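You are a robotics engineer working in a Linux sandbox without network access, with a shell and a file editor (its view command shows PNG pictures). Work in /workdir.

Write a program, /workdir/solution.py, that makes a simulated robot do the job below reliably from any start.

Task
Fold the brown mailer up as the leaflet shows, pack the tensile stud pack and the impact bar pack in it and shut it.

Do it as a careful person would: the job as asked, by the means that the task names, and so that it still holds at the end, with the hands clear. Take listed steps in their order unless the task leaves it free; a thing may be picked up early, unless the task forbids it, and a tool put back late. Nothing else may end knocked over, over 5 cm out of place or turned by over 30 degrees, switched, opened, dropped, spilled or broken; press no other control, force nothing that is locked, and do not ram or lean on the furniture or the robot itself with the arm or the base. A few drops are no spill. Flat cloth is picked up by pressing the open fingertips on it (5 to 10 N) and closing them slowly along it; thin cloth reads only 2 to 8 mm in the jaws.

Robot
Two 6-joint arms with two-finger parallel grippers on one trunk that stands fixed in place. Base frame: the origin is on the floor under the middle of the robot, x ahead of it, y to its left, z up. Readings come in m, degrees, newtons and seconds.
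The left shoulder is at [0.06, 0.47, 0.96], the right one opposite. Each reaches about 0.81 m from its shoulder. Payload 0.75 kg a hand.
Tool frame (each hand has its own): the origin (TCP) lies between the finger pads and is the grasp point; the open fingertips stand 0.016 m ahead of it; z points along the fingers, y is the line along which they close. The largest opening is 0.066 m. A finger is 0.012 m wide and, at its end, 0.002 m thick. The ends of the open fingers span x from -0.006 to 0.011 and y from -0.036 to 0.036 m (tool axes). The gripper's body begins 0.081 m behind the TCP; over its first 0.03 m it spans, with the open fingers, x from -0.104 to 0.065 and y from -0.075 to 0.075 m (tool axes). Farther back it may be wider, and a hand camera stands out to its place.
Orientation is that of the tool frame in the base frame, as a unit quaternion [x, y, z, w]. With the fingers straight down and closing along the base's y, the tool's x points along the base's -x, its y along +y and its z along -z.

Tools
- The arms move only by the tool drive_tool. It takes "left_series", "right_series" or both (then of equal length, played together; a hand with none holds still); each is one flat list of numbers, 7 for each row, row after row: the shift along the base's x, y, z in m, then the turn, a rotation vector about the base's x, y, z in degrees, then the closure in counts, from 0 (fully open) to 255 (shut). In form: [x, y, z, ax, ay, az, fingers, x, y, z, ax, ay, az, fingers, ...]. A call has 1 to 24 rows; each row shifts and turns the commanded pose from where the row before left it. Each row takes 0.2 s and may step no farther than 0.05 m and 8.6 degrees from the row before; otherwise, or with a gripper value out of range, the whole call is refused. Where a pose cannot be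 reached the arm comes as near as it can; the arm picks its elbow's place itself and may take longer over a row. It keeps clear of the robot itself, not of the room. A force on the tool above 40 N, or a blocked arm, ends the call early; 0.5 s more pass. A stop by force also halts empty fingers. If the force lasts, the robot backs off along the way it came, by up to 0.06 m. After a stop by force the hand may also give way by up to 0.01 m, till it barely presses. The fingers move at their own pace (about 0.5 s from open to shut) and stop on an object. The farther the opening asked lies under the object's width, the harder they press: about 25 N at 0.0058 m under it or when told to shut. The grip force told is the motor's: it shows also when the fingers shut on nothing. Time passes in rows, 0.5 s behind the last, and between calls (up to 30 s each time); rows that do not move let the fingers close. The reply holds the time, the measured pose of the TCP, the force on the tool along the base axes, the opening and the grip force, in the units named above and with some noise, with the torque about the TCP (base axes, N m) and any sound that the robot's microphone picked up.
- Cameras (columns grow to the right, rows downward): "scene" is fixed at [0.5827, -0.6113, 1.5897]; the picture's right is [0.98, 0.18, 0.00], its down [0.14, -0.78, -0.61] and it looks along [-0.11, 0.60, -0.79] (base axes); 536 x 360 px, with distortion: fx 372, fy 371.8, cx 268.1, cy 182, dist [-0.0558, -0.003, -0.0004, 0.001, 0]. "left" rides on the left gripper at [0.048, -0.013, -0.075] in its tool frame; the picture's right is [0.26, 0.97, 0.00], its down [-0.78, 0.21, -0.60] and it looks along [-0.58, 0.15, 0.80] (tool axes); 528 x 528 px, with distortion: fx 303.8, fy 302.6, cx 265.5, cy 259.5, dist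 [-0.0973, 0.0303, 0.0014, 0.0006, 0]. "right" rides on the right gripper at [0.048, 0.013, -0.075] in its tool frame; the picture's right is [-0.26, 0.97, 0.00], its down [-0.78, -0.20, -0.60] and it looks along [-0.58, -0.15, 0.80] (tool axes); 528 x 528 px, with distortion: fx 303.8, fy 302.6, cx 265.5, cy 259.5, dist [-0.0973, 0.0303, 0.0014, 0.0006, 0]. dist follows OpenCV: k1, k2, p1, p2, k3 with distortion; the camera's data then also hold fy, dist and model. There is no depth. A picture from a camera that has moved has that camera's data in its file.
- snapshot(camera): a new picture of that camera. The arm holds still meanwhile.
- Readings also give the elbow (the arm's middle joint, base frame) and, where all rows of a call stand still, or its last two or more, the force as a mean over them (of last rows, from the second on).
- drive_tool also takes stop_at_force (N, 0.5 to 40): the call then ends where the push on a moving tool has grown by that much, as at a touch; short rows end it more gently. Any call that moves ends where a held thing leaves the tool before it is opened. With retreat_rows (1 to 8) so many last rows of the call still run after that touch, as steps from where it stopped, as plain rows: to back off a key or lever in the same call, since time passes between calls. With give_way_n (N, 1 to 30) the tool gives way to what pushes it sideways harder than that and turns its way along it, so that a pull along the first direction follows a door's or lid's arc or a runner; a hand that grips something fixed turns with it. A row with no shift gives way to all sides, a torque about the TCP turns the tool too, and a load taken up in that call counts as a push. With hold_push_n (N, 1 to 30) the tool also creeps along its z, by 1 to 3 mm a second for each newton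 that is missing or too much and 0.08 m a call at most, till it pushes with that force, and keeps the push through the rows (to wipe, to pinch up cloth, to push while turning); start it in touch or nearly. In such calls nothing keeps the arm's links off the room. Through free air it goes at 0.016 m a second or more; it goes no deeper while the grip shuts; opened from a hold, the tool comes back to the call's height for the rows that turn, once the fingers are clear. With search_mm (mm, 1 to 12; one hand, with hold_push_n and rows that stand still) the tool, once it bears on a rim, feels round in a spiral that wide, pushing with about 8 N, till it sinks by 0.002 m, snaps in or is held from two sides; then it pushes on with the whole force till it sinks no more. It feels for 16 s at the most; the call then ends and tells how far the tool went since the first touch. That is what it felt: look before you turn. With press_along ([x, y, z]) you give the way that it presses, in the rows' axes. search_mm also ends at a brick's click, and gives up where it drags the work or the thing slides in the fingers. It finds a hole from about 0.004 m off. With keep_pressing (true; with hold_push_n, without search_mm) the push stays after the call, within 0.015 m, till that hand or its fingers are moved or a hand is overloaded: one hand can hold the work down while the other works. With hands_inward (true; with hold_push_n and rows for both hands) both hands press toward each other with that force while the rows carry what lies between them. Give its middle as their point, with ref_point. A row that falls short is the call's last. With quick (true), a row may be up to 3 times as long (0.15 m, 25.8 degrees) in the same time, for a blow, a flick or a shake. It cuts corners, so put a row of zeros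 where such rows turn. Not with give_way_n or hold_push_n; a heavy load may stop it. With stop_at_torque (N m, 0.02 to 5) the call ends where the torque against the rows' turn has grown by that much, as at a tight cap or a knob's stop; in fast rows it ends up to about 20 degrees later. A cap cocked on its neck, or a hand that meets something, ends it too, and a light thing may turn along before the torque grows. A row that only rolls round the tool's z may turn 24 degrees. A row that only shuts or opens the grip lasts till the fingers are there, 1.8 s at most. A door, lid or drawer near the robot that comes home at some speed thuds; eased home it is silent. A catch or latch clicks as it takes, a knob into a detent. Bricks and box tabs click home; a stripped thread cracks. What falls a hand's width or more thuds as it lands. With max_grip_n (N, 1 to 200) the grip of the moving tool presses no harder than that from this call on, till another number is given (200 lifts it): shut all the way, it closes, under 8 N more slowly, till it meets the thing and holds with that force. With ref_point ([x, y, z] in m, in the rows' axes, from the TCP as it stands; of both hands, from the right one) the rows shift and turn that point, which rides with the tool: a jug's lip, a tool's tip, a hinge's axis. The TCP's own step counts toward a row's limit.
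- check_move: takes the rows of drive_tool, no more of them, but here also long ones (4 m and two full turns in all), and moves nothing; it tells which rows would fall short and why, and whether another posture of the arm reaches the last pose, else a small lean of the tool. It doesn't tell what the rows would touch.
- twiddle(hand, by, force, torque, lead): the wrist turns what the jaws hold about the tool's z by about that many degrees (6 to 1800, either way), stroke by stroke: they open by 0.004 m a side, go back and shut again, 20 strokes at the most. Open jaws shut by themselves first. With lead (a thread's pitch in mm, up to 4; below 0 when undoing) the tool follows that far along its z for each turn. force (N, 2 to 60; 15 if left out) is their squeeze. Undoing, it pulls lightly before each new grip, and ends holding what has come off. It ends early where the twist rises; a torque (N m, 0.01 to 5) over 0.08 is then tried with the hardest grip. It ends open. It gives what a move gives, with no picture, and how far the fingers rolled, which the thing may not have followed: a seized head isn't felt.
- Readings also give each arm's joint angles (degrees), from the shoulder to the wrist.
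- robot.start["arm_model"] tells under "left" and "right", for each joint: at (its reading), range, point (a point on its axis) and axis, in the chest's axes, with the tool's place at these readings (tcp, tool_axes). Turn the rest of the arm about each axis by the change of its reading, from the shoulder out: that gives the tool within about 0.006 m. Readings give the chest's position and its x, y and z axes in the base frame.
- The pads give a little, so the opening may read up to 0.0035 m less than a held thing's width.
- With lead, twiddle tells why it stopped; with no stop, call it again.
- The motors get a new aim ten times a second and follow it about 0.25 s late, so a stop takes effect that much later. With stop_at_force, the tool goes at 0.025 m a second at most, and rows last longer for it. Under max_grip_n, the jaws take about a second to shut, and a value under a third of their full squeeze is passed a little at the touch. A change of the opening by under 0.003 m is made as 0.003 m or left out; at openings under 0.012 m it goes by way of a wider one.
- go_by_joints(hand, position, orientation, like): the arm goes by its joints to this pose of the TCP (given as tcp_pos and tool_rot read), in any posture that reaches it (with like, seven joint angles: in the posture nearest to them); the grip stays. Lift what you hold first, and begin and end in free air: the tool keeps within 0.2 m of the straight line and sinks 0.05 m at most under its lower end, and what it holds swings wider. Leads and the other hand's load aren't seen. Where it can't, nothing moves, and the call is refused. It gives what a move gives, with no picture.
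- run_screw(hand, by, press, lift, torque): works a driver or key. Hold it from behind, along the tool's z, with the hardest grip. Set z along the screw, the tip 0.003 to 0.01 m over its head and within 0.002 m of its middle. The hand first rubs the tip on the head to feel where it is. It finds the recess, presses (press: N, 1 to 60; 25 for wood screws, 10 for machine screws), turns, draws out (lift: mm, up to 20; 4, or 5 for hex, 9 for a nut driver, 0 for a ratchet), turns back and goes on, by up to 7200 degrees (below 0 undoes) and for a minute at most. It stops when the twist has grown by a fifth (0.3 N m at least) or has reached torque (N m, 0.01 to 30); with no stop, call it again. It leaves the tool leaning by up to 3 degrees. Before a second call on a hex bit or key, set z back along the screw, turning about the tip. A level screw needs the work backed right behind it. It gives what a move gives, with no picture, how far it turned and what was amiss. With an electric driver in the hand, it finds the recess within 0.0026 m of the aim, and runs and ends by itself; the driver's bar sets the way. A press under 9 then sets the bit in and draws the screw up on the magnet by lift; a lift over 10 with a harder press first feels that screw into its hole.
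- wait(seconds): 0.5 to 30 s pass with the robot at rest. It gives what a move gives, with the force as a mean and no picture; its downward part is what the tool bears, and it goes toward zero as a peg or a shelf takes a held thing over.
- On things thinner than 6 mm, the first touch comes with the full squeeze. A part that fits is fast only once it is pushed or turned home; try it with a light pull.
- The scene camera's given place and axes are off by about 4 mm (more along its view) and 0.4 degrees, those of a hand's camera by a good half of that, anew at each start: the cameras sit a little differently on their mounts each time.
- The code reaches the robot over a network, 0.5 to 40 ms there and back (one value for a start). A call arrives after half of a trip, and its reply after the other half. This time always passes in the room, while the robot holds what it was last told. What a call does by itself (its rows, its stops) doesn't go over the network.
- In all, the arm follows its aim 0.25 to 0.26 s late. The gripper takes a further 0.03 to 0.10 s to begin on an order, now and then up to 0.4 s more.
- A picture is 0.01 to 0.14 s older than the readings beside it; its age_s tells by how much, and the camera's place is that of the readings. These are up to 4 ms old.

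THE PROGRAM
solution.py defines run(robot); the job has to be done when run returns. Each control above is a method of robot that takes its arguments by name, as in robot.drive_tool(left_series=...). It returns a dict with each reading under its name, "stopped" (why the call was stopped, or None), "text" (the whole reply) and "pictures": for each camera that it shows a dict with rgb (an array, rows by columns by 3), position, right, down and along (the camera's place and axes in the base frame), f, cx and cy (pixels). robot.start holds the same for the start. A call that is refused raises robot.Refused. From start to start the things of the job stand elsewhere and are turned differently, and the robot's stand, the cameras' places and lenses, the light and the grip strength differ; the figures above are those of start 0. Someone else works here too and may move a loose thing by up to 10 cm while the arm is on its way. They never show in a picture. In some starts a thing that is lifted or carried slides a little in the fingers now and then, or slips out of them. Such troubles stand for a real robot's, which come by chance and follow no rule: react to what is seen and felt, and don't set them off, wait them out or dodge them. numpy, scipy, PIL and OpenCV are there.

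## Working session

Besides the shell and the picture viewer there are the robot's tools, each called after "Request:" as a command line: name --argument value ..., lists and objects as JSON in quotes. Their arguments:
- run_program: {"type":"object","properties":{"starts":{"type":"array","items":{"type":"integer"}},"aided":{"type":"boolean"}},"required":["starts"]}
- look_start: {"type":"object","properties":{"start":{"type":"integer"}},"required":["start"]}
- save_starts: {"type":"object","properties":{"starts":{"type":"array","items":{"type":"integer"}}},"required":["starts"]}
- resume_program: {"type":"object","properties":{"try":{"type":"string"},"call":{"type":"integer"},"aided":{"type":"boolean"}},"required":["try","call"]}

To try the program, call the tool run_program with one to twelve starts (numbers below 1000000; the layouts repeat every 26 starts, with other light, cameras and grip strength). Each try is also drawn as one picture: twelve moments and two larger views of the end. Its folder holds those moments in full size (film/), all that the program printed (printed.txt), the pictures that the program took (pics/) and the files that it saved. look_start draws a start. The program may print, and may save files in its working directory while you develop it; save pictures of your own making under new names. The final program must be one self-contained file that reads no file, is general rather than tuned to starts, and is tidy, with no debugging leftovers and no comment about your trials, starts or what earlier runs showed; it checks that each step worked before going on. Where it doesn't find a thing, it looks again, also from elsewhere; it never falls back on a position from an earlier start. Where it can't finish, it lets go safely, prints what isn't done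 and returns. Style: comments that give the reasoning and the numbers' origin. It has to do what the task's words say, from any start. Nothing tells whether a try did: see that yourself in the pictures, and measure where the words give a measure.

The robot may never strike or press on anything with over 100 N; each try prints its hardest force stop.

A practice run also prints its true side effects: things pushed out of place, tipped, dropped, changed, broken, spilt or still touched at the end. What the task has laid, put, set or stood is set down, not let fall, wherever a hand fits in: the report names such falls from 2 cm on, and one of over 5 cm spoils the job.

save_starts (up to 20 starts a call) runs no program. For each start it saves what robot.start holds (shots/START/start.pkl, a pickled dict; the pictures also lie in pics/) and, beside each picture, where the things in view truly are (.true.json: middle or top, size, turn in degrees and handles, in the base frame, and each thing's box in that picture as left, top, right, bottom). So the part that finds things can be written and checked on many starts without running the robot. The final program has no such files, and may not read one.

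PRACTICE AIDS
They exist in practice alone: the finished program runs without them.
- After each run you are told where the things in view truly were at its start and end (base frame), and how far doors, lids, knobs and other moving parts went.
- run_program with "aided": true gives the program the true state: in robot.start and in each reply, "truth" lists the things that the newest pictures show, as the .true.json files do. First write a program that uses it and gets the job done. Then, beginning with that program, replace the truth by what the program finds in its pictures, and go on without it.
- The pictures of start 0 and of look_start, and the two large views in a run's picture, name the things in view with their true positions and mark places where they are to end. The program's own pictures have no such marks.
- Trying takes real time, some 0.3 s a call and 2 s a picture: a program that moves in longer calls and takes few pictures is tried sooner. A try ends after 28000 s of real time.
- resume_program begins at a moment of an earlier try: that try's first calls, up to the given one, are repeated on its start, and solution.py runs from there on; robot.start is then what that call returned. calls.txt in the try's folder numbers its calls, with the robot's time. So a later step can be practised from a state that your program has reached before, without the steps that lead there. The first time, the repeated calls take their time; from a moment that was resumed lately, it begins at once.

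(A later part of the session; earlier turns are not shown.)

```bash
cd /workdir; cat dev/ops.py
```

```text
V=lambda *a:np.array(a,float); O=np.zeros(3); I4=np.eye(4)
def face(ang,name,u,v,off=THICK/2):
    """point on a panel's outer face, and the direction that folds it; u,v are the flat blank's coordinates"""
    T=panel_poses(I4,ang)[name]; return ap(T,[u,v,-off]),T[:3,2]
def low_corner(R,y):
    C=np.array([(x,y,16.) for x in(0,9.5)]); z=C@R[2]; return C[z<z.min()+.3].mean(0)
SIDES=[(d,f) for d in range(-45,46,9) for f in(1,-1)]; SIDECOST=np.array([(d/30)**2 for d,f in SIDES])
def jaws(p,out,lean,w,face=.5,low=False,**k):
    """jaws along out; face>0: the outer finger's pad, face<0: the inner finger's back"""
    R=[tilted(out,lean,d,f) for d,f in SIDES]; y=[f*np.sign(face)*(w/2+abs(face)) for d,f in SIDES]
    return At(p,R,w,[low_corner(r,v) if low else (4.5,v,16) for r,v in zip(R,y)],cost=SIDECOST,**k)
def volume(b,h,W): return swept(b.A[h],[(w.T,w.w) for w in W])
def ear_way(b,name,top=152,r=43,h=26):
    sx=1 if name[-1]=='R' else -1; sy=1 if name[0]=='b' else -1; wall='back' if sy>0 else 'front'; f0=b.ang[name]
    def at(t,gap=0,**k):
        ang={name:t}; p,n=face({**b.ang,**ang},name,sx*(94.9+r),sy*(61.5+h))
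        return At(p-n*gap,n=n,ang=ang,f=n*1.4*(gap==0),**k)
    g=14+.3*max(-f0,0); return [at(f0,g,back=60),at(f0,g,back=25),at(f0,g)]+[at(t,touch=(name,)) for t in np.r_[np.linspace(f0+12,top-6,8),top]]
def pinch_way(b,name,G,states,away,back=(65,35),w=36,between=()):
    """the hand rides on a panel through these hinge states; G holds the grasps (point, direction, cost) in the flat blank"""
    R=np.array([frame((*z,0),EZ*f) for p,z,c in G for f in(1,-1)]); P=np.repeat([(*p,0) for p,z,c in G],2,0); C=np.repeat([c for p,z,c in G],2)
    def at(ang,d=O,**k): T=panel_poses(I4,{**b.ang,**ang})[name]; return At(ap(T,P)+d,T[:3,:3]@R,ang=ang,cost=C/len(states),skip=(name,),touch=between,B=ang.get('B'),**k)
    return [at(states[0],back=d,w=w) for d in(*back,0)]+[at(a,w=0) for a in states]+[at(states[-1],V(*e),back=d,w=14) for d,e in away]
def wing_way(b,k,l0,end=48):
    sx=1 if k=='R' else -1; w0=b.ang['wing'+k]
    G=[((sx*(87+r),120.6+u),(-sx*np.sin(np.radians(g)),-np.cos(np.radians(g))),((g-12)/15)**2+((r-32)/5)**2) for r,u in((28,83),(33,81),(38,79)) for g in range(0,50,5)]
    S=[(l0,w0),((l0-2)/2,w0),(-2,w0),(-2,15),(-2,30),(-1,45),(0,60),(0,75),(2,93),(14,93),(26,92),(38,91),(end,91)]
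    return pinch_way(b,'wing'+k,G,[dict(lid=l,wingL=t,wingR=t) for l,t in S],((0,O),(28,O),(32,(sx*35,0,10)),(32,(sx*45,0,60))))
def lid_way(b,x,u,angles,f=3,gap=12):
    def at(t,g=0,**k):
        ang={'lid':t}; p,n=face({**b.ang,**ang},'lid',x,120.6+u); return At(p-n*g,n=n,ang=ang,f=n*f*(g==0),cost=(1+ANY[:,:,2]@-n)*6,**k)
    return [at(angles[0],gap,back=50),at(angles[0],gap)]+[at(t,touch=('lid','tuck')) for t in angles]
def backstop_way(b,x=-5):
    """shut fingers behind the back wall: their flank overhangs its upper edge"""
    R=ANY[ANY[:,2,2]<-np.cos(np.radians(46))]; C=R@(CORNERS-TIP).T; D=R@np.array([(u,v,-1) for u in(-.42,.27) for v in(-.39,.39)]).T; z=40
    y=np.minimum(C[:,1],C[:,1]+D[:,1]*(59-z-C[:,2])/np.maximum(D[:,2],.2)).min(1); p=np.c_[x+0*y,62.9-y,z+0*y]
    return [At(p+d,R,cost=((y+10)/5)**2,touch=t) for d,t in(((0,14,60),()),((0,12,0),()),((0,-1,0),('back','lid')))]
def tuck_way(b,k,top=92):
    sx=1 if k=='R' else -1; l=b.ang['lid']; t0=b.ang['tuck']
    G=[((sx*67,240.1+r),(-sx*np.cos(np.radians(g)),-np.sin(np.radians(g))),((r-27)/5)**2+(g/20)**2) for r in(23,27,31) for g in range(-15,36,5)]
    return pinch_way(b,'tuck',G,[dict(lid=l,tuck=t) for t in np.linspace(t0,top,7)]+[dict(lid=l,tuck=t) for t in(top-18,top-36)],((0,O),(28,O),(45,(0,0,10)),(45,(0,-10,60))),w=22)
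def corner_way(b,sx,d=28,w=42,x=0):
    """open jaws across the lid's front corner: one finger on the tuck, one over the lid"""
    l0,t0=b.ang['lid'],b.ang['tuck']; S=[(a,f) for a in range(0,41,5) for f in(1,-1)]
    def at(l,t,g,off=0,**k):
        ang=dict(lid=l,tuck=t); A={**b.ang,**ang}; p,n=face(A,'tuck',x,240.1+d,1.4+off); q,m=face(A,'lid',x,240.1,1.4+g); h=(p-q)@m; y=(-h*m+np.sqrt(w*w-h*h)*np.cross(EX,m)*-1*-1*np.sign(np.cross(EX,m)[1]))/w
        z=np.cross(EX,y); z*=np.sign(z@m); R=[frame(z-sx*EX*np.tan(np.radians(a)),y*f) for a,f in S]
        pt=[(4.5 if a==0 else 9.5*(r[:,0]@z>0),-f*w/2,16) for r,(a,f) in zip(R,S)]
        return At(p,R,w,pt,ang=ang,cost=[(a/25)**2 for a,f in S],f=(n*np.interp(t-t0,[0,45],[0,5.5])+m*np.interp(l-l0,[4,20],[0,1.5]))*(off==0),skip=('lid','tuck'),**k)
    return [at(l0,t0,10,8,back=50),at(l0,t0,10,8)]+[at(l0+dl,t,g) for dl,t,g in((0,t0+10,8),(2,(t0+100)/2+5,6),(3,100,4),(3,114,2))]+[at(l,t,0) for l,t in((59,114),(66,113),(73,108))]
def hold_way(b,spots,lean=45,**k):
    tilt=np.degrees(np.arccos(-ANY[:,2,2])); i=tilt<lean+1
    R=np.tile(ANY[i],(len(spots),1,1)); p=np.repeat([(x,y,1.4) for x,y,*_ in spots],i.sum(),0); c=np.concatenate([(tilt[i]/30)**2+sum(s[2:]) for s in spots])
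    return [At(p,R,n=-EZ,cost=c,back=z,**k) for z in(70,30,0)]
class Edge:
    """a free edge of the flat blank: its point e, outward direction, the hinge that it turns about, the lift's angle and forces"""
    def __init__(s,e,out,c,axis,top,fn,ft,names,fade=((25,50),(1,.6))): s.fade=fade; s.e=V(*e,-1.4); s.out=out; s.c=V(*c,-1.4); s.axis=axis; s.top=top; s.fn=fn; s.ft=ft; s.names=names
    def X(s,t,shift=O): return about(s.c+shift,s.axis*t)
LID=('back','lid','tuck','wingL','wingR')
def back_edge(): return Edge((-112,224.8),hor(109.6),(0,66),EX,39,1.8,6.2,LID,((28,39),(1,.9)))
def front_edge(x): return Edge((x,-120.4),-EY,(0,-61.5),-EX,51,3.4,10,('front',))
def side_edge(k):
    sx=1 if k=='R' else -1; return Edge((sx*221.7,0),sx*EX,(sx*157.4,0),-sx*EY,51,2.2,9,('outer'+k,'top'+k,'inner'+k))
def pry_way(E):
    J=lambda p,**k:jaws(p,E.out,8,66,1,True,skip=E.names,**k)
    return [J(E.e+EZ*70),J(E.e-E.out*6+EZ*9),J(E.e+E.out*6),J(ap(E.X(E.top),E.e))]
OVER=((139,6),(144,9))
def press_force(t,f,out,down): return unit(arc(O,1-down,t+90,out)-down*EZ)*f
def front_way(b,x,t0):
    c=V(x,-61.5,0); out=-EY; e=arc(c,58.9,t0,out,off=1.4); p=V(x,e[1]-6,max(e[2]-9,2)); J=lambda p,l,w,t,**k:jaws(p,out,l,w,.5,True,ang={'front':t},skip=('front',),**k)
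    S=[J(p+EZ*70,14,62,t0),J(p,14,62,t0)]
    for t,l,w,m,d in((t0+5,15,62,9,0),(35,17,60,9,0),(50,20,56,9,0),(65,20,50,10,.2),(80,20,44,11,.5),(95,20,36,12.5,.6),(110,20,28,14,.6),(122,18,20,15,.6),(133,15,14,15.5,.5)):
        t=max(t,t0+5)
        S.append(J(arc(c-EX*max(t-80,0)/7,58.9,t,out,off=1.4)-arc(O,m,max(90-l,t),out),l,w,t,f=arc(O,np.interp(t,[30,110],[3.6,5.2]),max(t,40)+90,out)-arc(O,5*d,t,out)-EX*2*d))
    S+=[J(arc(c-EX*8,44,t,out,off=1.4),14,14,t,f=press_force(t,f,out,.5)) for t,f in OVER]
    for k in S: k.cost=((np.degrees(np.arcsin(-k.R[:,0,2]))-32)/30)**2
    return S
def back_way(b,ang):
    E=back_edge(); x=-35; c=V(x,61.5,0); e=ap(panel_poses(I4,ang)['wingL'],E.e); b0,l0=ang['back'],ang['lid']
    J=lambda p,l,t,d,o=E.out,**k:jaws(p,o,l,0,-2,True,ang={'back':t,'lid':l0+d},touch=LID,**k); p=e-EZ*min(14,e[2]-1)
    S=[J(p+E.out*8+EZ*70,24,b0,0),J(p+E.out*8,24,b0,0)]
    for t,d in((b0+2,2),(b0+11,8),(28,12),(44,12),(60,12),(76,12)):
        t=min(max(t,b0+d),80)
        X=panel_poses(I4,{'back':t,'lid':l0+d})['wingL']; th=t+l0+d; l=np.interp(th,[30,60,95],[24,26,35]); o=unit(E.out+(EY-E.out)*np.interp(th,[45,90],[0,1]))
        S.append(J(ap(X,E.e-E.out*2)-arc(O,16,max(110-l,th),EY),l,t,d,o,f=X[:3,:3]@(-E.out*np.interp(th,[25,50],[1.5,0])+EZ*1.6)))
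    S+=[J(arc(c-EX*30,100,93,EY,off=1.4),45,88,8,EY,f=-EY*2.5)]+[J(arc(c,49,t,EY,off=1.4),l,t,d-l0,EY,f=arc(O,f,t+90,EY)) for t,l,d,f in((92,45,0,4.5),(105,45,0,5),(120,44,-5,6.5),(132,42,-22,9))]
    S+=[J(arc(c,49,t,EY,off=1.4),42,t,104-t-l0,EY,f=press_force(t,f+3,EY,.5)) for t,f in OVER]
    return S+[jaws(c+p,EY,l,0,-2,True,skip=LID) for p,l in(((0,-25,45),42),((0,5,52),45),((-20,30,110),40),((-60,30,190),30))]
HULL=np.array([(c[0]+x*c[3],c[1]+y*c[4],c[2]+z*c[5]) for c in BOXES for x in(-1,1) for y in(-1,1) for z in(-1,1)])
def lid_stop(at):
    """how well the hand stops the lid while the back wall goes over"""
    P=HULL@np.swapaxes(at.R,1,2)+at.T[:,None,:3,3]-arc((0,61.5,0),59.1,144,EY); d=np.hypot(P[...,1],P[...,2])
    a=np.where((abs(P[...,0])<80)&(d<165),np.degrees(np.arctan2(P[...,2],P[...,1])),150); i=a.argmin(1); k=np.arange(len(i))
    return ((a[k,i]-104)/7)**2+(np.maximum(100-d[k,i],0)/10)**2
class Side:
    """one double side wall as a chain of three hinges"""
    def __init__(s,k): s.k=k; s.sx=1 if k=='R' else -1; s.out=s.sx*EX; s.names=('outer'+k,'top'+k,'inner'+k); s.C=s.out*98.3
    def at(s,o,t,i,d,off=1.4): return arc(s.C+arc(O,59.1,o,s.out)+arc(O,6.7,o+t,s.out),d,o+t+i,s.out,off=off)
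    def tip(s,o,t,i,lean,m): return s.at(o,t,i,57.6)-arc(O,m,max(110-lean,o+t+i),s.out)
    def J(s,p,l,w,face=-2,**k): return jaws(p,s.out,l,w,face,skip=s.names+('fear'+s.k,'bear'+s.k),**k)
    def lift(s,ang):
        o0,t0,i0=[ang[n] for n in s.names]; out=s.out; p=s.tip(o0,t0,i0,35,15); p[2]=max(p[2],1); S=[s.J(p+out*8+EZ*70,35,0),s.J(p+out*8,35,0),s.J(p,35,0,f=-out*1.5)]
        for o,l,m in((12,38,15),(27,42,16),(45,44,18),(60,42,20),(75,38,22),(90,34,24)):
            S.append(s.J(s.tip(o,t0+8,i0+8,l,m),l,0,f=arc(O,1.4,o+t0+i0+106,out)))
        return S
    def roll(s,ang):
        o0,t0,i0=[ang[n] for n in s.names]; out=s.out; p=s.tip(o0,t0,i0,38,38)+out*16; S=[s.J(p+arc(O,70,62,out),38,0),s.J(p,38,0)]; i=i0+12
        for o,l,w in((o0+8,38,0),((o0+96)/2,36,0),(88,34,10)): S.append(s.J(s.tip(o,t0+6,i0+6,l,39),l,w,f=arc(O,2,o+t0+i0+125,out)))
        for t,l,w in((18,32,18),(35,28,26),(55,24,34),(72,20,38)): S.append(s.J(s.at(92,t,i,18),l,w,f=arc(O,4.5,92+t+i+90+max(60-t,0)/2,out)))
        return S+[s.J(out*x+EZ*z,l,w,-.1,f=-EZ*f) for x,z,l,w,f in((72,46,14,36,4),(69,35,8,36,3),(67,23,3,36,2),(66,10,0,36,1))]
def brace_way(sx):
    """open fingers laid across the sloping tops of both ears of one side"""
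    out=sx*EX; S=[(l,d,f) for l in(48,54,60) for d in(0,) for f in(1,-1)]; R=[frame(-out*np.sin(np.radians(l))-EZ*np.cos(np.radians(l)),EY*f) for l,d,f in S]
    pt=[(14.3,0,0) if r[2,0]<0 else (-7.2,0,0) for r in R]; N=('fear'+'LR'[sx>0],'bear'+'LR'[sx>0])
    return [At(out*94.9+EZ*z,R,w,pt,cost=[(l-54)**2/36 for l,d,f in S],skip=N,f=-EZ*f) for z,w,f in((130,60,0),(72,60,0),(62,60,5),(55,44,8),(50,28,10),(45,12,12))]
class Hand:
    def __init__(s,b,h): s.b=b; s.h=h; s.a=b.A[h]; s.names=()
    def T(s,p,R=None): R=s.R if R is None else R; return s.b.B0@pose(R,np.asarray(p,float)-R@s.a.pt)
    @property
    def p(s): return s.b.tip(s.h)
    @property
    def R(s): return (inv(s.b.B0)@s.a.goal)[:3,:3]
    @property
    def aim(s): return ap(inv(s.b.B0)@s.a.goal,s.a.pt)
    @property
    def F(s): return s.b.B0[:3,:3].T@s.a.force
    @property
    def other(s): return Hand(s.b,OTHER[s.h])
    def go(s,*W,**k): return s.b.go(**{s.h:list(W)},**k)
    def to(s,p,f=None,w=None,v=40,free=False,**k): return s.go((s.T(p),f,w),v=v,free=free,**k)
    def say(s,t,snap=False):
        if snap: s.b.snap('scene')
        s.b.say(t+f' w={s.a.w:.0f}',*s.names,hands=[s.h])
    def plan(s,S,tag='',**k): return plan(s.b,s.h,S,tag,**k)
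    def follow(s,W,v=50,w=30,free=False,loaded=True,**k):
        s.a.pt=W[-1].pt; return s.go(*[(x.T,x.f*loaded,x.w) for x in W],v=v,w=w,free=free,**k)
    def arrive(s,W):
        s.a.pt=W[0].pt; travel(s.b,s.h,W[0].T,W[0].w)
        if len(W)>1: s.follow(W[1:],80,free=True); s.b.settle(s.h)
    def trace(s,W,fmax=10,gain=.8,v=40,w=25,tag='',snap=(),x=O):
        """the load that the model lacks is learnt from the joints' deflection"""
        for i,k in enumerate(W):
            t=k.f+x; t=t*min(1,fmax/(np.linalg.norm(t)+1e-9)); s.a.pt=k.pt
            s.go((k.T,t,k.w),v=v,w=w,free=False); x=t-k.f+gain*(s.F-t)
            if tag: s.say(f'{tag}{i}',i in snap)
        return x
    def leave(s,d=None):
        if s.b.holder and s.b.holder[0]==s.h: s.b.holder=None
        d=-70*s.R[:,2] if d is None else V(*d); s.go((s.T(s.aim),O,None),s.T(s.aim+unit(d)*15),s.T(s.aim+d),v=80)
    def home(s): home(s.b,s.h)
    def look(s,**ranges): look(s.b,[s.h],**ranges)
    def hold(s,spots,avoid,f=16,extra=(),cost=None,**k):
        S=hold_way(s.b,spots,**k); o=s.other.a
        if cost: S[-1].cost=S[-1].cost+cost(S[-1])
        s.press(s.plan(S,'hold',avoid=np.vstack([avoid,swept(o,[(o.goal,o.width)])]),extra=extra,same=True),f)
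    def press(s,W,f):
        s.arrive(W[:2]); glance(s.b,OTHER[s.h]); p=W[-1].p; s.to(p+EZ*6,free=True,v=60); s.b.settle(s.h); s.to(p,v=25); s.to(p,f=-EZ*f,hold=1); s.b.holder=(s.h,f); s.say('hold')
    def dwell(s,t=20): s.b.take(s.b.r.wait(seconds=t))
    def pry(s,W,E):
        """friction lift: open jaws, the outer finger's pad on the edge"""
        s.arrive(W[:2]); e=E.e.copy(); out=E.out
        s.to(e-out*6+EZ*2.8,f=(0,0,-2),v=20,hold=1); e[2]=s.p[2]-2.8; s.say('top'); s.go((s.T(e-out*6+EZ*7),O,None),v=30,free=False)
        for k in range(3):
            s.to(e+out*6+EZ*7,f=O,v=50); s.to(e+out*6,f=(0,0,-4),v=15,hold=1)
            if s.p[2]<e[2]+1.9: break
            s.say('landed high'); s.to(e+out*6+EZ*7,f=O); e=e+out*4
        s.to(E.e*[1,1,0]+EZ*e[2]-out*1.5,f=-out*E.ft-EZ*3,v=15,hold=1)
        for _ in range(3):
            if -s.F@out>E.ft*.6: break
            s.to(s.p-out*2,v=15,hold=1)
        s.say('push'); p=s.p; s.go(*[(s.T(p+EZ*z),-out*E.ft+EZ*f,None) for z,f in((0,-2),(0,-1),(0,0),(.4,.4),(.8,.8))],hold=1,free=False); s.say('eased'); p=s.p*[1,1,0]+p*EZ; X=lambda t:E.X(t,p-E.e)
        s.go(*[(s.T(ap(X(t),p)),X(t)[:3,:3]@(-out*E.ft*np.interp(t,*E.fade)+EZ*E.fn*min(1,t/14)),None) for t in np.linspace(E.top/13,E.top,6)],v=45,free=False); s.say('pry')
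        s.go(*[(s.T(ap(X(t),p+out*d)),O,None) for d,t in((3,E.top-5),(12,E.top*.6))],v=40,free=False); s.leave((0,0,60))
    def overfold(s,W,name,c,out,r,goal,f):
        """pushes a wall over in steps, each aimed from where the fingertip has got to, and lets the crease set"""
        def angle(): d=s.p-c; return np.degrees(np.arctan2(d[2],d@out))-.7
        t=angle(); force=lambda t,f:press_force(t,f,out,np.interp(t,(108,135),(0,.45)))
        for k in range(20):
            s.say(f'over {t:.1f} f {f:.0f}')
            if t>goal-2.5: break
            u=min(t+(10 if t<125 else 6),goal); k=min(W,key=lambda k:abs(k.ang[name]-u)); s.a.pt=k.pt; s.go((s.T(arc(c,r,u+.7,out),k.R),force(u,f),k.w),v=25,hold=1,free=False); t0,t=t,angle()
            if f>=21 and t<t0+1: break
            f=min(21,f+np.clip((u-t)*.5,.5,4))
        s.to(s.p,f=force(t,f*.85)); s.dwell(25); s.say(f'held {angle():.1f}')
def until(done,op,tries):
    for _ in range(tries):
        if done(): return
        op()
    need(done())
def raise_back(b):
    s=Hand(b,'left'); s.names=('back','lid','bearL'); E=back_edge(); lifted=lambda:b.ang['back']*1.6+b.ang['lid']>4
    P=s.plan(pry_way(E),'pry',avoid=(),same=True); W=s.plan(back_way(b,dict(back=7,lid=1)),'back',avoid=())
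    s.other.hold([(-20+dx,y,abs(dx)/30+(y+40)/25) for dx in(0,30,60) for y in(-48,-32,-16)],volume(b,s.h,P+W[:-4]),20,cost=lid_stop,lean=54)
    def pry(): s.pry(P,E); b.ang.update(back=5,lid=-1); s.look(back=(0,12,1))
    until(lifted,pry,4); W=s.plan(back_way(b,b.ang),'back')
    s.arrive(W[:2]); s.follow(W[2:5],v=50); s.say('lift'); s.follow(W[5:8],v=80); s.say('up'); s.follow(W[8:10],v=70); s.follow(W[10:11],v=30); s.overfold(W[10:-4],'back',V(W[-5].p[0],61.5,0),EY,49,146,5)
    b.ang.update(back=83,lid=-12); s.follow(W[-4:-2],v=60); s.follow(W[-2:],v=100,free=True); s.other.leave(); look(b,back=(40,100),lid=(-40,20),bearL=(-20,4),bearR=(-20,4))
def raise_front(b):
    s=Hand(b,'right'); s.names=('front','fearR'); o=s.other; options=[]; lifted=lambda:b.ang['front']>9
    if not lifted():
        for x,lean in((50,36),(70,36),(35,27),(60,18),(25,45)):
            S=pry_way(front_edge(x)); S[0].cost=S[0].cost+((np.degrees(np.arcsin(-S[0].R[:,0,2]))-lean)/4)**2; P=s.plan(S,avoid=(),same=True,strict=False); c=b.last
            H=o.plan(hold_way(b,[(x-dx,y,dx/40) for dx in(25,42) for y in(0,20,35)]),avoid=volume(b,s.h,P),same=True,strict=False); options.append((c+b.last,x,P,H))
            if c+b.last<25: break
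        c,x,P,H=min(options,key=lambda t:t[0]); log('front pry',[round(t[0]) for t in options]); need(c<100); o.press(H,21)
        def pry(): s.pry(P,front_edge(x)); b.ang['front']=15; s.look(front=(0,30))
        until(lifted,pry,5); o.leave()
    x=78; W=s.plan(front_way(b,x,b.ang['front']),'front',avoid=())
    o.hold([(xx,y,abs(xx-x+60)/15) for xx in(0,-20,-40,-60) for y in(12,28)],volume(b,s.h,W),21,extra=[card(b.B0,{**b.ang,'front':t},('front','fearL')) for t in(125,150)])
    s.arrive(W[:2]); s.follow(W[2:7]); s.say('up'); s.follow(W[7:-2],v=35); s.follow(W[-2:-1],v=25); s.overfold(W[-4:],'front',V(x-8,-61.5,0),-EY,44,145,8)
    b.ang['front']=85; s.follow(W[-3:-9:-1],loaded=False); s.leave((0,-10,70)); o.leave(); look(b,front=(30,104),fearL=(-24,4),fearR=(-24,4))
def fold_ears(b,k):
    s=Hand(b,'right' if k=='R' else 'left'); sx=1 if k=='R' else -1; N=[n for n in('bear'+k,'fear'+k) if b.ang[n]<75]; W=[]; a0=dict(b.ang)
    for n in N: W+=s.plan(ear_way(b,n),n,avoid=()); b.ang[n]=90
    b.ang=a0; s.other.hold([(-sx*x,0,(x-30)/30) for x in(30,50,70)],volume(b,s.h,W),12)
    for n in N:
        wall=PANELS[n]['parent']; s.names=(n,wall); W=s.plan(ear_way(b,n),n); s.arrive(W[:3]); s.follow(W[3:-3],v=60); s.trace(W[-3:],fmax=4,tag=n); s.dwell()
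        b.ang[n]=88; s.follow(W[-2:-7:-1],v=70,loaded=False); s.leave(); ranges={wall:(60,94),n:(-20,110,3)}
        if n==N[-1]: s.other.leave(); look(b,**ranges)
        else: s.look(**ranges)
def roll_side(b,k):
    s=Hand(b,'right' if k=='R' else 'left'); D=Side(k); o=s.other; out=D.out; s.names=D.names+('front','back'); E=side_edge(k); outer,top,inner=D.names; brace=not b.latched
    if not brace or b.ang[outer]<28:
        P=s.plan(pry_way(E),'pry',same=True,avoid=()); W=s.plan(D.lift(dict(zip(D.names,(0,2,16)))),'lift',avoid=())
        if not brace: W+=s.plan(D.roll(dict(zip(D.names,(42,3,18)))),'roll',avoid=())
        o.hold([(-D.sx*x,0,x/30) for x in(0,25,50,65)],volume(b,s.h,P+W),18)
    def pry(): s.pry(P,E); b.ang.update({top:2,inner:14}); s.look(**{inner:(-2,34)})
    def lift():
        W=s.plan(D.lift(b.ang),'lift'); s.arrive(W[:2]); s.follow(W[2:],v=50); s.say('lift'); b.ang[outer]=42; s.follow(W[-2:-6:-1],loaded=False,v=60); s.leave((30*D.sx,0,60)); s.look(**{outer:(0,60),inner:(0,40)})
    until(lambda:D.at(*[b.ang[n] for n in D.names],57.6)[2]>8,pry,5); until(lambda:b.ang[outer]>=28,lift,2)
    if brace:
        if b.holder: o.leave()
        W=o.plan(brace_way(-D.sx),'brace',same=True); o.arrive(W[:2]); o.follow(W[2:],v=12,hold=2); s.say('braced')
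    W=s.plan(D.roll(b.ang),'roll'); s.arrive(W[:2]); s.follow(W[2:-5],v=35,w=15); s.say('top'); s.follow(W[-5:],v=25,w=15); s.say('down')
    b.ang.update(dict.fromkeys(D.names,90.)); s.a.pt=TIP; s.to(out*85+EZ*11,f=O,w=32,v=20); o.leave((0,0,40)); b.clicks=0
    s.to(out*92+EZ*11,f=O,w=20,v=20,hold=2); s.say('half')
    for _ in range(3):
        if not s.to(out*95+EZ*11,w=5,v=20,hold=5)['stopped']: break
    s.say('shut'); b.grip(s.h,cnt(38),4); s.to(s.p+EZ*70,v=60,free=True); s.say('out'); b.grip(s.h,255,4)
    s.to(out*94.5+EZ*68,free=True); b.settle(s.h); s.to(out*94.5+EZ*61,v=15); s.to(out*94+EZ*60.5,f=-EZ*12,hold=3); s.say('press'); s.leave((0,0,30))
    if b.clicks:
        b.latched.add(k); b.ang.update({'fear'+k:90.,'bear'+k:90.,'front':88.,'back':88.}); look(b,back=(70,94),front=(70,94),lid=(-40,10))
    else: look(b,**{outer:(30,96),top:(0,100,4),inner:(0,110,4)})
def shift(b,target,n=13):
    B=b.B0; H={h:Hand(b,h) for h in HANDS}; k=int(max(np.linalg.norm(ap(target,(x,0,0))-ap(B,(x,0,0))) for x in(-128,128))/25)+1
    Bs=[interp(B,target,u) for u in np.linspace(0,1,k+1)]; W={}; avoid=()
    for h,sx in(('left',-1),('right',1)):
        spots=[(sx*x,y,abs(x-128)/30+abs(y)/40) for x in(30,70,128,185) for y in(-30,0,30)]; at=lambda X,i:hold_way(b,spots,B=X)[i]
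        W[h]=plan(b,h,[at(B,0),at(B,2),at(Bs[k//2],2),at(target,2),at(target,0)],'shift',avoid=avoid,same=True); avoid=swept(b.A[h],[(w.T,0) for w in W[h][:2]])
    G={}; P={}
    for h,s in H.items():
        s.arrive(W[h][:1]); h=='left' and glance(b,'right'); P[h]=p=W[h][1].p; s.to(p+EZ*6,free=True,v=70); b.settle(h); s.to(p,v=25); s.to(p,f=(0,0,-n),hold=1); G[h]=inv(B)@s.T((*p[:2],s.p[2]))
    x={h:np.zeros(3) for h in H}
    for X0,X in zip(Bs,Bs[1:]):
        W={}
        for h,s in H.items():
            d=B[:3,:3].T@(ap(X,P[h])-ap(X0,P[h])); f=.35*n*d/max(np.linalg.norm(d),4)+x[h]-EZ*n
            W[h]=[(interp(X0,X,.15)@G[h],f,None),(X@G[h],f,None)]
        b.go(**W,v=40,free=False)
        for h,s in H.items(): x[h]=np.clip(x[h]+.5*(s.F-B[:3,:3].T@s.a.f)*[1,1,0],-2,2)
    b.say('shift')
    for h,s in H.items(): s.a.qd=s.a.q.copy()
    b.go(**{h:[(s.a.goal,(0,0,-n),None),(s.a.goal,(0,0,0),None),s.a.goal@pose(p=[0,0,-15]),s.a.goal@pose(p=[0,0,-70])] for h,s in H.items()},v=80)
    b.B0=target; look(b,slack=30); D=inv(target)@b.B0; log('shifted',D[:2,3],rv(D[:3,:3])[2])
def move_way(b,target):
    """the mailer is taken by its front wall once that stands, else by its lid"""
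    states=[dict(B=pose(p=EZ*z)@interp(b.B0,target,u)) for u,z in((0,0),(0,2.5),(.33,2.5),(.67,2.5),(1,2.5),(1,0))]; away=((0,O),(35,O),(70,O))
    if b.ang['front']>65: return pinch_way(b,'front',[((x,-99),(np.sin(np.radians(g)),np.cos(np.radians(g))),(g/30)**2+abs(x)/60) for x in(-55,-28,28,55) for g in range(-50,51,10)],states,away)
    return pinch_way(b,'lid',[((sx*60,226),(-sx*np.sin(np.radians(g)),-np.cos(np.radians(g))),(g/40)**2) for sx in(-1,1) for g in range(-20,81,10)],states,away,(100,60),between=('tuck','wingL','wingR'))
def plan_move(b,target):
    options=[]
    for u in(1,.66,.4):
        for h in HANDS: X=interp(b.B0,target,u); W=plan(b,h,move_way(b,X),same=True,strict=False,avoid=()); options.append((b.last+40*(1-u),h,W,X,b.low))
        if min(o[0] for o in options)<25: break
    return min(options,key=lambda o:o[0])
def move_box(b,target):
    c,h,W,X,low=plan_move(b,target); log('move',h,round(c),low,X[:2,3].round(),round(yaw_of(X))); need(c<150); s=Hand(b,h); travel(b,OTHER[h],PARK[OTHER[h]])
    s.arrive(W[:2]); glance(b,h); s.follow(W[2:3],80,free=True); b.settle(h); b.grip(h,255,6,max_grip_n=14); s.say('pinched'); s.follow(W[3:9],v=70,w=20,free=True,hold=1); b.B0=X; s.say('moved')
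    b.grip(h,cnt(14),3,max_grip_n=200); s.follow(W[10:],v=80,free=True); look(b,slack=20); D=inv(X)@b.B0; log('moved',D[:2,3],rv(D[:3,:3])[2])
def surroundings(b,mat,board):
    b.mat=mat; b.board=board
    b.things={'leaflet':(mat@pose(rot([-25,0,0]),[0,216,0])@pose(p=[0,50,148]),V(300,50,150)),'board':(board,V(75,100,13))}
def need(c):
    if not c: raise Stop()
def where():
    import traceback; return [l.strip().split(', ',1)[-1] for l in traceback.format_exc().split('\n') if ', line' in l or 'Error' in l][1:]
def run(robot):
    try: main(robot)
    except Exception: log('STOPPED',*where())
```

```bash
cd /workdir; cat dev/see.py dev/look.py
```

```text
def border(poly,step,hole=False):
    """points along a polygon's sides, and their outward normals"""
    poly=np.asarray(poly,float); sg=np.sign(cv2.contourArea(poly.astype(np.float32),True))*(-1 if hole else 1); out=[]
    for a,b in zip(poly,np.roll(poly,-1,0)):
        t=unit(b-a); k=max(1,round(np.linalg.norm(b-a)/step)); out+=[(*(a+(b-a)*(i+.5)/k),0,sg*t[1],-sg*t[0],0) for i in range(k)]
    return np.array(out)
def blank_outline():
    E=[np.c_[e,np.full(len(e),i)] for i,p in enumerate(PANELS.values()) for e in[border(p['poly'],5)]]+[np.c_[e,np.zeros(len(e))] for p in SLOTS for e in[border(p,5,True)]]; E=np.vstack(E)
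    E=E[~((abs(E[:,0])>221)&(abs(abs(E[:,1])-32.5)<15))]; return E[:,:3],E[:,3:6],E[:,6].astype(int)
OUTLINE=blank_outline(); SHEET=np.full((700,700),-1,np.int32)
for i_,p_ in [*enumerate(p['poly'] for p in PANELS.values()),*((-1,p) for p in SLOTS)]: cv2.fillPoly(SHEET,[np.round(p_+350).astype(np.int32)],i_)
def lineage(n): return [] if n=='base' else [n]+lineage(PANELS[n]['parent'])
MOVES=np.array([[h in lineage(n) for h in HINGES] for n in NAMES])
def first_hit(T,eye,D):
    """the nearest panel along each ray, and the multiple of D at which it is met"""
    o=np.einsum('pji,pj->pi',T[:,:3,:3],eye-T[:,:3,3]); d=D@T[:,:3,:3]; t=-o[:,2:]/np.where(abs(d[...,2])<1e-9,1e-9,d[...,2]); uv=np.clip(o[:,None,:2]+t[...,None]*d[...,:2]+350.5,0,699).astype(int)
    t=np.where((t>0)&(SHEET[uv[...,1],uv[...,0]]==np.arange(len(T))[:,None]),t,np.inf); return t.argmin(0),t.min(0)
def finger_mask(cam,mount,w):
    """the pixels that the hand's own fingers leave free"""
    m=np.ones((528,528),np.uint8); E=np.array([(x,y,z) for z,xs,t in((17,(-1,10.5),3),(-12,(-13,16),14),(-48,(-28,24),28),(-75,(-28,24),28)) for x in xs for y in(-1,t)])
    P=(E[:,None,None]+(E-E[:,None])[:,:,None]*np.linspace(0,1,9)[:,None]).reshape(-1,3)+EY*w/2
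    for sy in(1,-1):
        Q=ap(inv(mount),P*(1,sy,1)); Q=Q[Q[:,2]>.5*np.hypot(Q[:,0],Q[:,1])]; cv2.fillConvexPoly(m,cv2.convexHull(cam.px(ap(cam.T,Q)).astype(np.int32)),0)
    return cv2.erode(m,np.ones((15,15),np.uint8))
def hue_of(C,tint): return C@tint/(C.mean(-1)+8)
class Outline:
    def likeness(s,inside,outside): return (hue_of(inside,s.tint)-hue_of(outside,s.tint))/s.contrast
class Shape(Outline):
    """a flat rectangle that stands out by its tint, a mix of red, green and blue that is higher inside than outside"""
    hinges=()
    def __init__(s,size,tint,contrast,T=np.eye(4),lift=0.):
        E=border(np.array([(-1,-1),(1,-1),(1,1),(-1,1)])*size[:2]/2,max(2.5,size[1]/20)); s.P=E[:,:3]+EZ*lift; s.N=E[:,3:]; s.T=T; s.tint=np.array(tint,np.float32); s.contrast=contrast; s.ang={}
    def edges(s,cam,only=None): return ap(s.T,s.P),s.N@s.T[:3,:3].T,np.ones(len(s.P),bool),np.zeros((len(s.P),0,3))
class Label(Shape):
    """a pack's white label on its coloured top"""
    def likeness(s,inside,outside): return np.minimum(np.log((inside.min(-1)+8)/(outside.min(-1)+8))/.5,-hue_of(outside,s.tint)/.3)
class Mailer(Outline):
    hinges=HINGES; tint=np.array([1,-.5,-.5],np.float32); contrast=.16; hidden=()
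    def __init__(s,T,ang): s.T=T; s.ang=ang
    def edges(s,cam,only=None):
        """the visible panel edges: points, outward directions square to the line of sight, whether they are on the silhouette, and their motion per degree of each hinge"""
        T=np.array(list(panel_poses(s.T,s.ang).values())); P,N,k=OUTLINE; eye=cam.T[:3,3]
        i=MOVES[k,HINGES.index(only)] if only else ~MOVES[:,[HINGES.index(n) for n in s.hidden]].any(1)[k]; P,N,k=P[i],N[i],k[i]
        R=T[k,:3,:3]; P=np.einsum('nij,nj->ni',R,P)+T[k,:3,3]; N=np.einsum('nij,nj->ni',R,N); up=R[:,:,2]; D=P-eye; far=np.linalg.norm(D,axis=1); out=np.cross(np.cross(N,up),D); out/=np.linalg.norm(out,axis=1)[:,None]+1e-9
        out*=np.sign((out*N).sum(1))[:,None]; gap=np.maximum(3,2.5*far/cam.K[0,0])[:,None]; (a,ta),(c,tc)=first_hit(T,eye,D-out*gap),first_hit(T,eye,D+out*gap); rim=np.isinf(tc)
        alike=abs((T[c,:3,2]*up).sum(1))>.94; ok=(a==k)&np.isfinite(ta)&(rim|(((tc-1)*far>-6)&~(alike&((tc-1)*far<12))))
        P=P+up*np.sign((out*up).sum(1))[:,None]*THICK/2; axis=np.einsum('hij,hj->hi',T[1:,:3,:3],[PANELS[h]['axis'] for h in HINGES]); at=np.array([ap(t,PANELS[h]['at']) for t,h in zip(T[1:],HINGES)])
        return P[ok],out[ok],rim[ok],np.cross(axis,P[ok,None]-at)*np.radians(MOVES[k[ok]][...,None]*1.)
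def smooth(cam):
    if not hasattr(cam,'soft'): cam.soft=cv2.GaussianBlur(cam.rgb.astype(np.float32),(0,0),.7)
    return cam.soft
def in_view(cam,P):
    u=cam.px(P); ok=(u>4).all(-1)&(u<np.array(cam.size)-5).all(-1)&((P-cam.T[:3,3])@cam.T[:3,2]>20)&(P[...,0]>165)
    if cam.free is not None: v=np.clip(u,0,527).astype(int); ok&=cam.free[v[...,1],v[...,0]]>0
    return ok
def sights(shape,cam,only=None):
    """the edges that the camera sees: where, which way is outward in the picture, and pixels outward for each mm of motion"""
    P,N,rim,J=shape.edges(cam,only); ok=in_view(cam,P)
    if len(cam.arms):
        D=P-cam.T[:3,3]; far=np.linalg.norm(D,axis=1)[:,None]; C=cam.arms[:,:3]-cam.T[:3,3]; t=D@C.T/far; ok&=~((t>0)&(t<far)&((C*C).sum(1)-t*t<cam.arms[:,3]**2)).any(1)
    P,N,rim,J=P[ok],N[ok],rim[ok],J[ok]
    if not len(P): return None
    u=cam.px(P); G=np.stack([cam.px(P+e)-u for e in np.eye(3)],1); along=np.cross(N,shape.T[:3,2] if not shape.hinges else P-cam.T[:3,3]); t=np.einsum('ni,nij->nj',along,G); n=t[:,::-1]*(1,-1)/(np.linalg.norm(t,axis=1)[:,None]+1e-9)
    n*=np.sign(np.einsum('ni,nij,nj->n',N,G,n))[:,None]; g=np.einsum('nij,nj->ni',G,n)
    return dict(u=u,n=n,rim=rim,J=np.c_[g,np.radians(np.cross(P-shape.T[:3,3],g)),np.einsum('nhi,ni->nh',J,g)])
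def profiles(shape,cam,span,only=None):
    """looks across each edge, span pixels either way: how much like an edge each place is (0 to 1), and how steep"""
    m=sights(shape,cam,only)
    if m is None: return None
    rim=m['rim'][:,None]; o=np.arange(-span-2.5,span+2.51,.5); C=samp(smooth(cam),m['u'][:,None]+o[:,None]*m['n'][:,None]); L=C.mean(2)+8; tint=C@shape.tint; hue=tint/L
    like=np.where(rim,(hue[:,:-10]-hue[:,10:])/shape.contrast,abs(np.log(L[:,1:-9]/L[:,9:-1]))/.2*(np.minimum(hue[:,:-10],hue[:,10:])>.08))
    steep=np.where(rim,tint[:,4:-6]-tint[:,6:-4],abs(L[:,4:-6]-L[:,6:-4]))/np.maximum(L[:,:-10],L[:,10:])
    return dict(m,o=o[5:-5],like=np.clip(like,0,1),steep=steep)
def matches(shape,cam,span):
    m=profiles(shape,cam,span)
    if m is None: return None
    g=m['steep']*(m['like']>.5); k=(g*(1-.5*(m['o']/span)**2)).argmax(1); i=np.arange(len(k)); j=np.clip(k,1,g.shape[1]-2); a,b,c=(m['steep'][i,j+d] for d in(-1,0,1))
    m['d']=m['o'][j]+.5*np.clip((a-c)/(2*(a-2*b+c)-1e-9),-1,1); m['ok']=g[i,k]>0; return m
def refine(shape,cams,sigma,spans,loose={}):
    """moves the shape (sigma: spread of x, y, z and the three turns) and its hinges (loose) onto the edges in the pictures; returns the share of edges met"""
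    S=np.r_[sigma,[loose.get(h,1e-3) for h in shape.hinges]]+1e-3; x=np.zeros(len(S)); M=[]
    for span in spans:
        M=[m for m in(matches(shape,c,span) for c in cams) if m]
        if not M: shape.count=shape.seen=0; return 0.
        get=lambda k:np.concatenate([m[k] for m in M]); J,d,ok=get('J'),get('d'),get('ok'); w0=ok*np.where(get('rim'),1,.4)/max(1,span/4)**2/4
        dx=np.zeros(len(S))
        for k in range(6):
            w=w0/(1+((d-J@dx)/max(.6,span/(2+k)))**2); H=(J.T*w)@J+np.diag(S**-2); dx=np.linalg.solve(H,(J.T*w)@d-x/S**2)
        x+=dx; shape.T=pose(rot(dx[3:6])@shape.T[:3,:3],shape.T[:3,3]+dx[:3]); shape.ang.update({h:shape.ang[h]+v for h,v in zip(shape.hinges,dx[6:])})
    e=d-J@dx; shape.met=ok&(abs(e)<1.5); shape.M=M; shape.cov=np.linalg.inv(H); shape.spread=np.sqrt(np.diag(shape.cov)); rim=get('rim'); shape.count=(shape.met&rim).sum(); shape.seen=rim.sum(); return shape.count/max(rim.sum(),20)
def support(shape,cams,only=None,span=1.):
    M=[m for m in(profiles(shape,c,span,only) for c in cams) if m]
    return sum((np.minimum(m['like'],np.clip(m['steep']/np.where(m['rim'],.035,.04)[:,None],0,1)).max(1)-.4).sum() for m in M)
def scan(shape,cams,hinge,lo,hi,step=2.,spread=25.):
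    """tries a hinge through a range of angles and keeps the one that the pictures bear out best"""
    t0=shape.ang[hinge]; A=np.arange(lo,hi+.1,step); S=[]
    for t in A: shape.ang[hinge]=t; S.append(support(shape,cams,hinge)-((t-t0)/spread)**2)
    shape.ang[hinge]=A[np.argmax(S)]; return max(S)
def search(shape,cam,X,margin,most=160):
    """tries the shape at each row (x, y, yaw) of X; its silhouette is taken as the camera sees it now"""
    P,N,rim,_=shape.edges(cam); i=np.where(rim)[0]; i=i[np.linspace(0,len(i)-1,min(most,len(i))).astype(int)]; Q=ap(inv(shape.T),np.stack([P[i]-N[i]*margin,P[i]+N[i]*margin])); S=[]
    for x in np.array_split(X,len(X)//1500+1):
        W=Q.reshape(-1,3)@np.swapaxes(spin(EZ,x[:,2]),1,2)+np.c_[x[:,:2],np.full(len(x),shape.T[2,3])][:,None]; v=samp(smooth(cam),cam.px(W)).reshape(len(x),2,-1,3); ok=in_view(cam,W).reshape(len(x),2,-1).all(1)
        S.append((np.clip(shape.likeness(v[:,0],v[:,1]),-.5,1)*ok).mean(1))
    S=np.concatenate(S); x=X[S.argmax()]; shape.T=pose(rot(EZ*x[2]),(*x[:2],shape.T[2,3])); return S.max()
def grid(*R): return np.stack(np.meshgrid(*[np.arange(*r) for r in R]),-1).reshape(-1,len(R)).astype(float)
def flat(xy,yaw=3.): return (xy,xy,0,0,0,yaw)
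def flat_blank(T): return Mailer(T.copy(),dict.fromkeys(HINGES,0.))
def near(T,xy,step,turn,dturn): return grid((-xy,xy+.1,step),(-xy,xy+.1,step),(-turn,turn+.1,dturn))+(*T[:2,3],yaw_of(T))
def sight_blank(cam,B):
    """the flat blank as a camera of uncertain pose sees it"""
    M=flat_blank(B); search(M,cam,near(B,64,8,9,3),7,100); share=refine(M,[cam],(20,20,20,4,4,4),(14,9,6,4,3,2,2)); M.cam=cam
    return M if share>.6 and M.count>60 else None
SIGMA=np.r_[1,1,1,3,3,3,2.5,2.5,2.5,.25,.25,.25,4,4,3,.35,.35]
def calibrate(arms,views,B,spread=(30,30,10,3)):
    """joint offsets, camera mounts and stands of both arms, and the blank's pose, that agree best with all the views"""
    W=[np.linalg.inv(np.linalg.cholesky(M.cov[:6,:6]+np.diag([.4,.4,.4,.1,.1,.1])**2)) for M in views]; n=len(SIGMA)
    def unpack(x): return {h:(v[:6],pose(rot(v[9:12]),v[6:9])@arms[h].HE,pose(p=v[12:15])@about(SH[h],(*v[15:],0))) for h,v in zip(HANDS,(x[:n],x[n:2*n]))},pose(rot(EZ*x[-1])@B[:3,:3],B[:3,3]+x[-4:-1])
    def misfit(x):
        A,X=unpack(x); out=[]
        for M,w in zip(views,W):
            h=M.cam.name; off,mount,stand=A[h]; T=M.cam.T@inv(stand@arms[h].told.fk(M.cam.q+off)@mount)@X; out.append(w@np.r_[(T-M.T)[:3,3],rv(T[:3,:3]@M.T[:3,:3].T)])
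        return np.r_[np.concatenate(out),x/np.r_[SIGMA,SIGMA,spread]]
    x=least_squares(misfit,np.zeros(2*n+4),loss='soft_l1',f_scale=2.).x; return *unpack(x),np.linalg.norm(misfit(x)[:6*len(views)].reshape(-1,6),axis=1)
VIEWS=all_orientations(66,11,30); USE_TRUTH=True; RECORD=True
def view_poses(b,h,target,far,floor=80,avoid=None):
    """tool poses from which the camera sees the target in the part of its picture that the fingers leave free, with joint angles and cost"""
    a=b.A[h]; T=np.concatenate([At(target,VIEWS,pt=ap(a.HE,unit((0,-.3,1))*d)).T for d in far]); T=T[T[:,2,3]>b.B0[2,3]+floor]
    m,q,k=margins(b,h,T,66,card(b.B0,b.ang),avoid=avoid,keep=np.zeros(len(T))); m['body']=np.minimum(m['body'],m['finger'])-20; return T[k],q,penalty(m)
def view_cost(b,cam,focus):
    """how uncertain this view leaves the mailer's pose and the hinges in focus"""
    m=sights(Mailer(b.B0,b.ang),cam)
    if m is None: return 99.
    J=m['J'][:,[0,1,5]+[6+HINGES.index(n) for n in focus]]; var=np.diag(np.linalg.inv((J.T*np.where(m['rim'],1,.2)/9)@J+np.eye(J.shape[1])/25)); return np.log1p(var/np.r_[.3,.3,.05,[.5]*len(focus)])@np.r_[1,1,1,[3]*len(focus)]
def home(b,h,focus=()):
    """the hand waits on its own side, jaws open, looking at the mailer"""
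    a=b.A[h]; T,q,c=view_poses(b,h,ap(b.B0,(0,25,35)),(300,370),110); c=c+np.linalg.norm(T[:,:3,3]-PARK[h][:3,3],axis=1)/40+(abs(q-a.qd)*[1,1,1,1,1,.7]).max(1)/50; eyes=(T@a.HE)[:,:3,3]; picks=[]; left=c.copy()
    for _ in range(12):
        i=left.argmin(); picks.append((c[i]+view_cost(b,b.eye(h,T[i]),focus),i)); left[np.linalg.norm(eyes-eyes[i],axis=1)<50]+=3; left[i]=np.inf
    travel(b,h,T[min(picks)[1]],66)
def track(M,cams,ranges={},loose={},slack=10):
    """fits the mailer to the pictures; the hinges in ranges may be anywhere within theirs"""
    M.hidden=list(ranges); refine(M,cams,flat(slack,slack/3),(9,6,4,3),loose); M.hidden=[]
    for n in HINGES:
        if n in ranges: scan(M,cams,n,*ranges[n])
    return refine(M,cams,flat(3,1),(4,3,2,2),{**loose,**dict.fromkeys(ranges,5.)})
def glance(b,h):
    """makes sure that the mailer still lies where it was seen"""
    cams=[b.snap(h),b.snap('scene')]; M=Mailer(b.B0.copy(),dict(b.ang)); share=refine(M,cams,flat(4,1.5),(5,3,2),dict.fromkeys(HINGES,1.)); D=inv(b.B0)@M.T
    log(b.n,'glance %.2f'%share,M.count,M.seen,D[:2,3].round(1),round(yaw_of(D),1)); need(M.seen<40 or (share>.3 and np.linalg.norm(D[:2,3])<5 and abs(yaw_of(D))<2.5))
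def look(b,hands=HANDS,move=True,slack=10,**ranges):
    if move:
        for h in hands: home(b,h,list(ranges))
    b.take(b.r.wait(seconds=.5)); cams=[b.snap(c) for c in(*hands,'scene')]; M=Mailer(b.B0.copy(),dict(b.ang))
    loose={n:2. for n in HINGES if not(n[-1] in b.latched and n[:4]!='wing')}
    if RECORD: dump((cams,b.B0,b.ang,ranges,loose,slack,b.truth and b.B(),b.true),f'look_{b.n}.pkl')
    if slack>10: search(M,cams[-1],near(M.T,slack,6,slack*.6,3),6)
    share=track(M,cams,ranges,loose)
    if share<.35:
        log('lost',round(share,2)); M=Mailer(b.B0.copy(),dict(b.ang)); search(M,cams[-1],near(M.T,130,8,48,4),7); share=track(M,cams,ranges,loose)
    if b.truth: D=inv(b.B())@M.T; log(b.n,'look %.2f'%share,M.count,'err',D[:2,3].round(1),round(yaw_of(D),1),{n:(round(b.true[n]),round(M.ang[n]-b.true[n])) for n in HINGES if n in ranges or abs(M.ang[n]-b.true[n])>2})
    else: log(b.n,'look %.2f'%share,M.count,M.T[:2,3].round(1),round(yaw_of(M.T),1),{n:round(M.ang[n]) for n in HINGES if n in ranges or abs(M.ang[n]-b.ang[n])>2})
    if b.truth and USE_TRUTH:
        b.ang=dict(b.true); b.B0=M.T if np.linalg.norm(D[:2,3])<3 and abs(yaw_of(D))<1.2 else b.B()
    else: b.B0,b.ang=M.T,M.ang
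def find_blank(cam,z):
    M=flat_blank(pose(rot(-45*EZ),(330,100,z))); score=search(M,cam,grid((190,480,11),(-60,330,11),(-130,50,4)),9); return M.T if score>.4 and refine(M,[cam],flat(20),(5,3,2,2))>.4 else None
def find_surroundings(b,cam):
    z=b.B0[2,3]; mat=Shape(V(400,400),(-.5,1,-.5),.12,pose(p=(0,0,z-1.4))); search(mat,cam,near(b.B0,200,10,0,1)*[1,1,0]+[0,0,-45],9,80); search(mat,cam,near(mat.T,20,5,15,3),7,80); refine(mat,[cam],flat(20),(4,3,2))
    board=Shape(V(150,200),(1,-.5,-.5),.16,pose(p=(0,0,z+6.6))); X=grid((350,830,9),(-420,170,9),(0,180,6)); score=search(board,cam,X[ap(inv(mat.T),X*[1,1,0])[:,0]>220],8,60); refine(board,[cam],flat(20),(4,3,2))
    surroundings(b,mat.T,board.T@pose(p=EZ*4)); log('mat',mat.T[:2,3].round(),round(yaw_of(mat.T)),'board %.2f'%score,board.T[:2,3].round(),round(yaw_of(board.T)))
def calibration_views(b,h,n=9):
    """views that differ as much as they can in the joints' angles, in a handy order"""
    T,q,c=view_poses(b,h,ap(b.B0,(-30 if h=='left' else 30,30,0)),(200,260,320),65); c=c+(over(abs(q[:,3]),0,100)+over(q[:,2],0,138)+over(q[:,1],-12,99))/3; ok=c<c.min()+3; T,q=T[ok],q[ok]; u=q/[25,20,25,40,30,80]; gap=np.linalg.norm(u-u.mean(0),axis=1); picks=[]
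    while len(picks)<n and gap.max()>0:
        i=gap.argmax(); m=sights(flat_blank(b.B0),b.eye(h,T[i])); d=np.linalg.norm(u-u[i],axis=1)
        if m and len(m['u'])>130: picks.append(i); gap=np.minimum(gap,d)
        else: gap[d<.4]=0
    at=b.A[h].qd
    while picks: i=min(picks,key=lambda i:abs(q[i]-at).max()); picks.remove(i); at=q[i]; yield T[i]
def survey(b):
    b.B0=place(330,100,-45); b.sync('left'); b.sync('right'); b.go(**PARK)
    for attempt in range(3):
        cam=b.snap('scene'); B=find_blank(cam,b.B0[2,3]); need(B is not None); b.B0=B; find_surroundings(b,cam); views=[]
        for h in HANDS:
            for T in calibration_views(b,h):
                travel(b,h,T,66,60); b.take(b.r.wait(seconds=.5)); M=sight_blank(b.snap(h),B)
                if M: views.append(M)
            travel(b,h,PARK[h],66,60)
        cam=b.snap('scene'); M=flat_blank(B); share=refine(M,[cam],flat(3,1),(3,2)); log('views',len(views),'unmoved %.2f'%share,(M.T-B)[:2,3])
        if share>.4 and np.linalg.norm((M.T-B)[:2,3])<3 and all(sum(v.cam.name==h for v in views)>5 for h in HANDS): break
    else: raise Stop()
    known=b.truth and USE_TRUTH; fit,X,e=calibrate(b.A,views,b.B(),(.1,.1,.1,.05)) if known else calibrate(b.A,views,B)
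    if e.max()>6: fit,X,e=calibrate(b.A,[v for v,x in zip(views,e) if x<6],X,*[(.1,.1,.1,.05)]*bool(known))
    log('cal',np.sort(e)[[len(e)//2,-2,-1]].round(1),X[:3,3].round(1),round(yaw_of(X),1))
    if RECORD: dump((views,b.A,B,b.truth and b.B()),'cal.pkl')
    for h,a in b.A.items(): a.off,a.HE,stand=fit[h]; a.ch=a.told.moved(stand); log('  ',h,a.off.round(1),(ap(stand,SH[h])-SH[h]).round(1),rv(stand[:3,:3]).round(1))
    b.B0=X; refine(M,[cam],(10,10,10,.4,.4,1),(3,2,2)); b.scene=X@inv(M.T)@b.scene; cam.T=b.scene@cam.T0; find_surroundings(b,cam)
```

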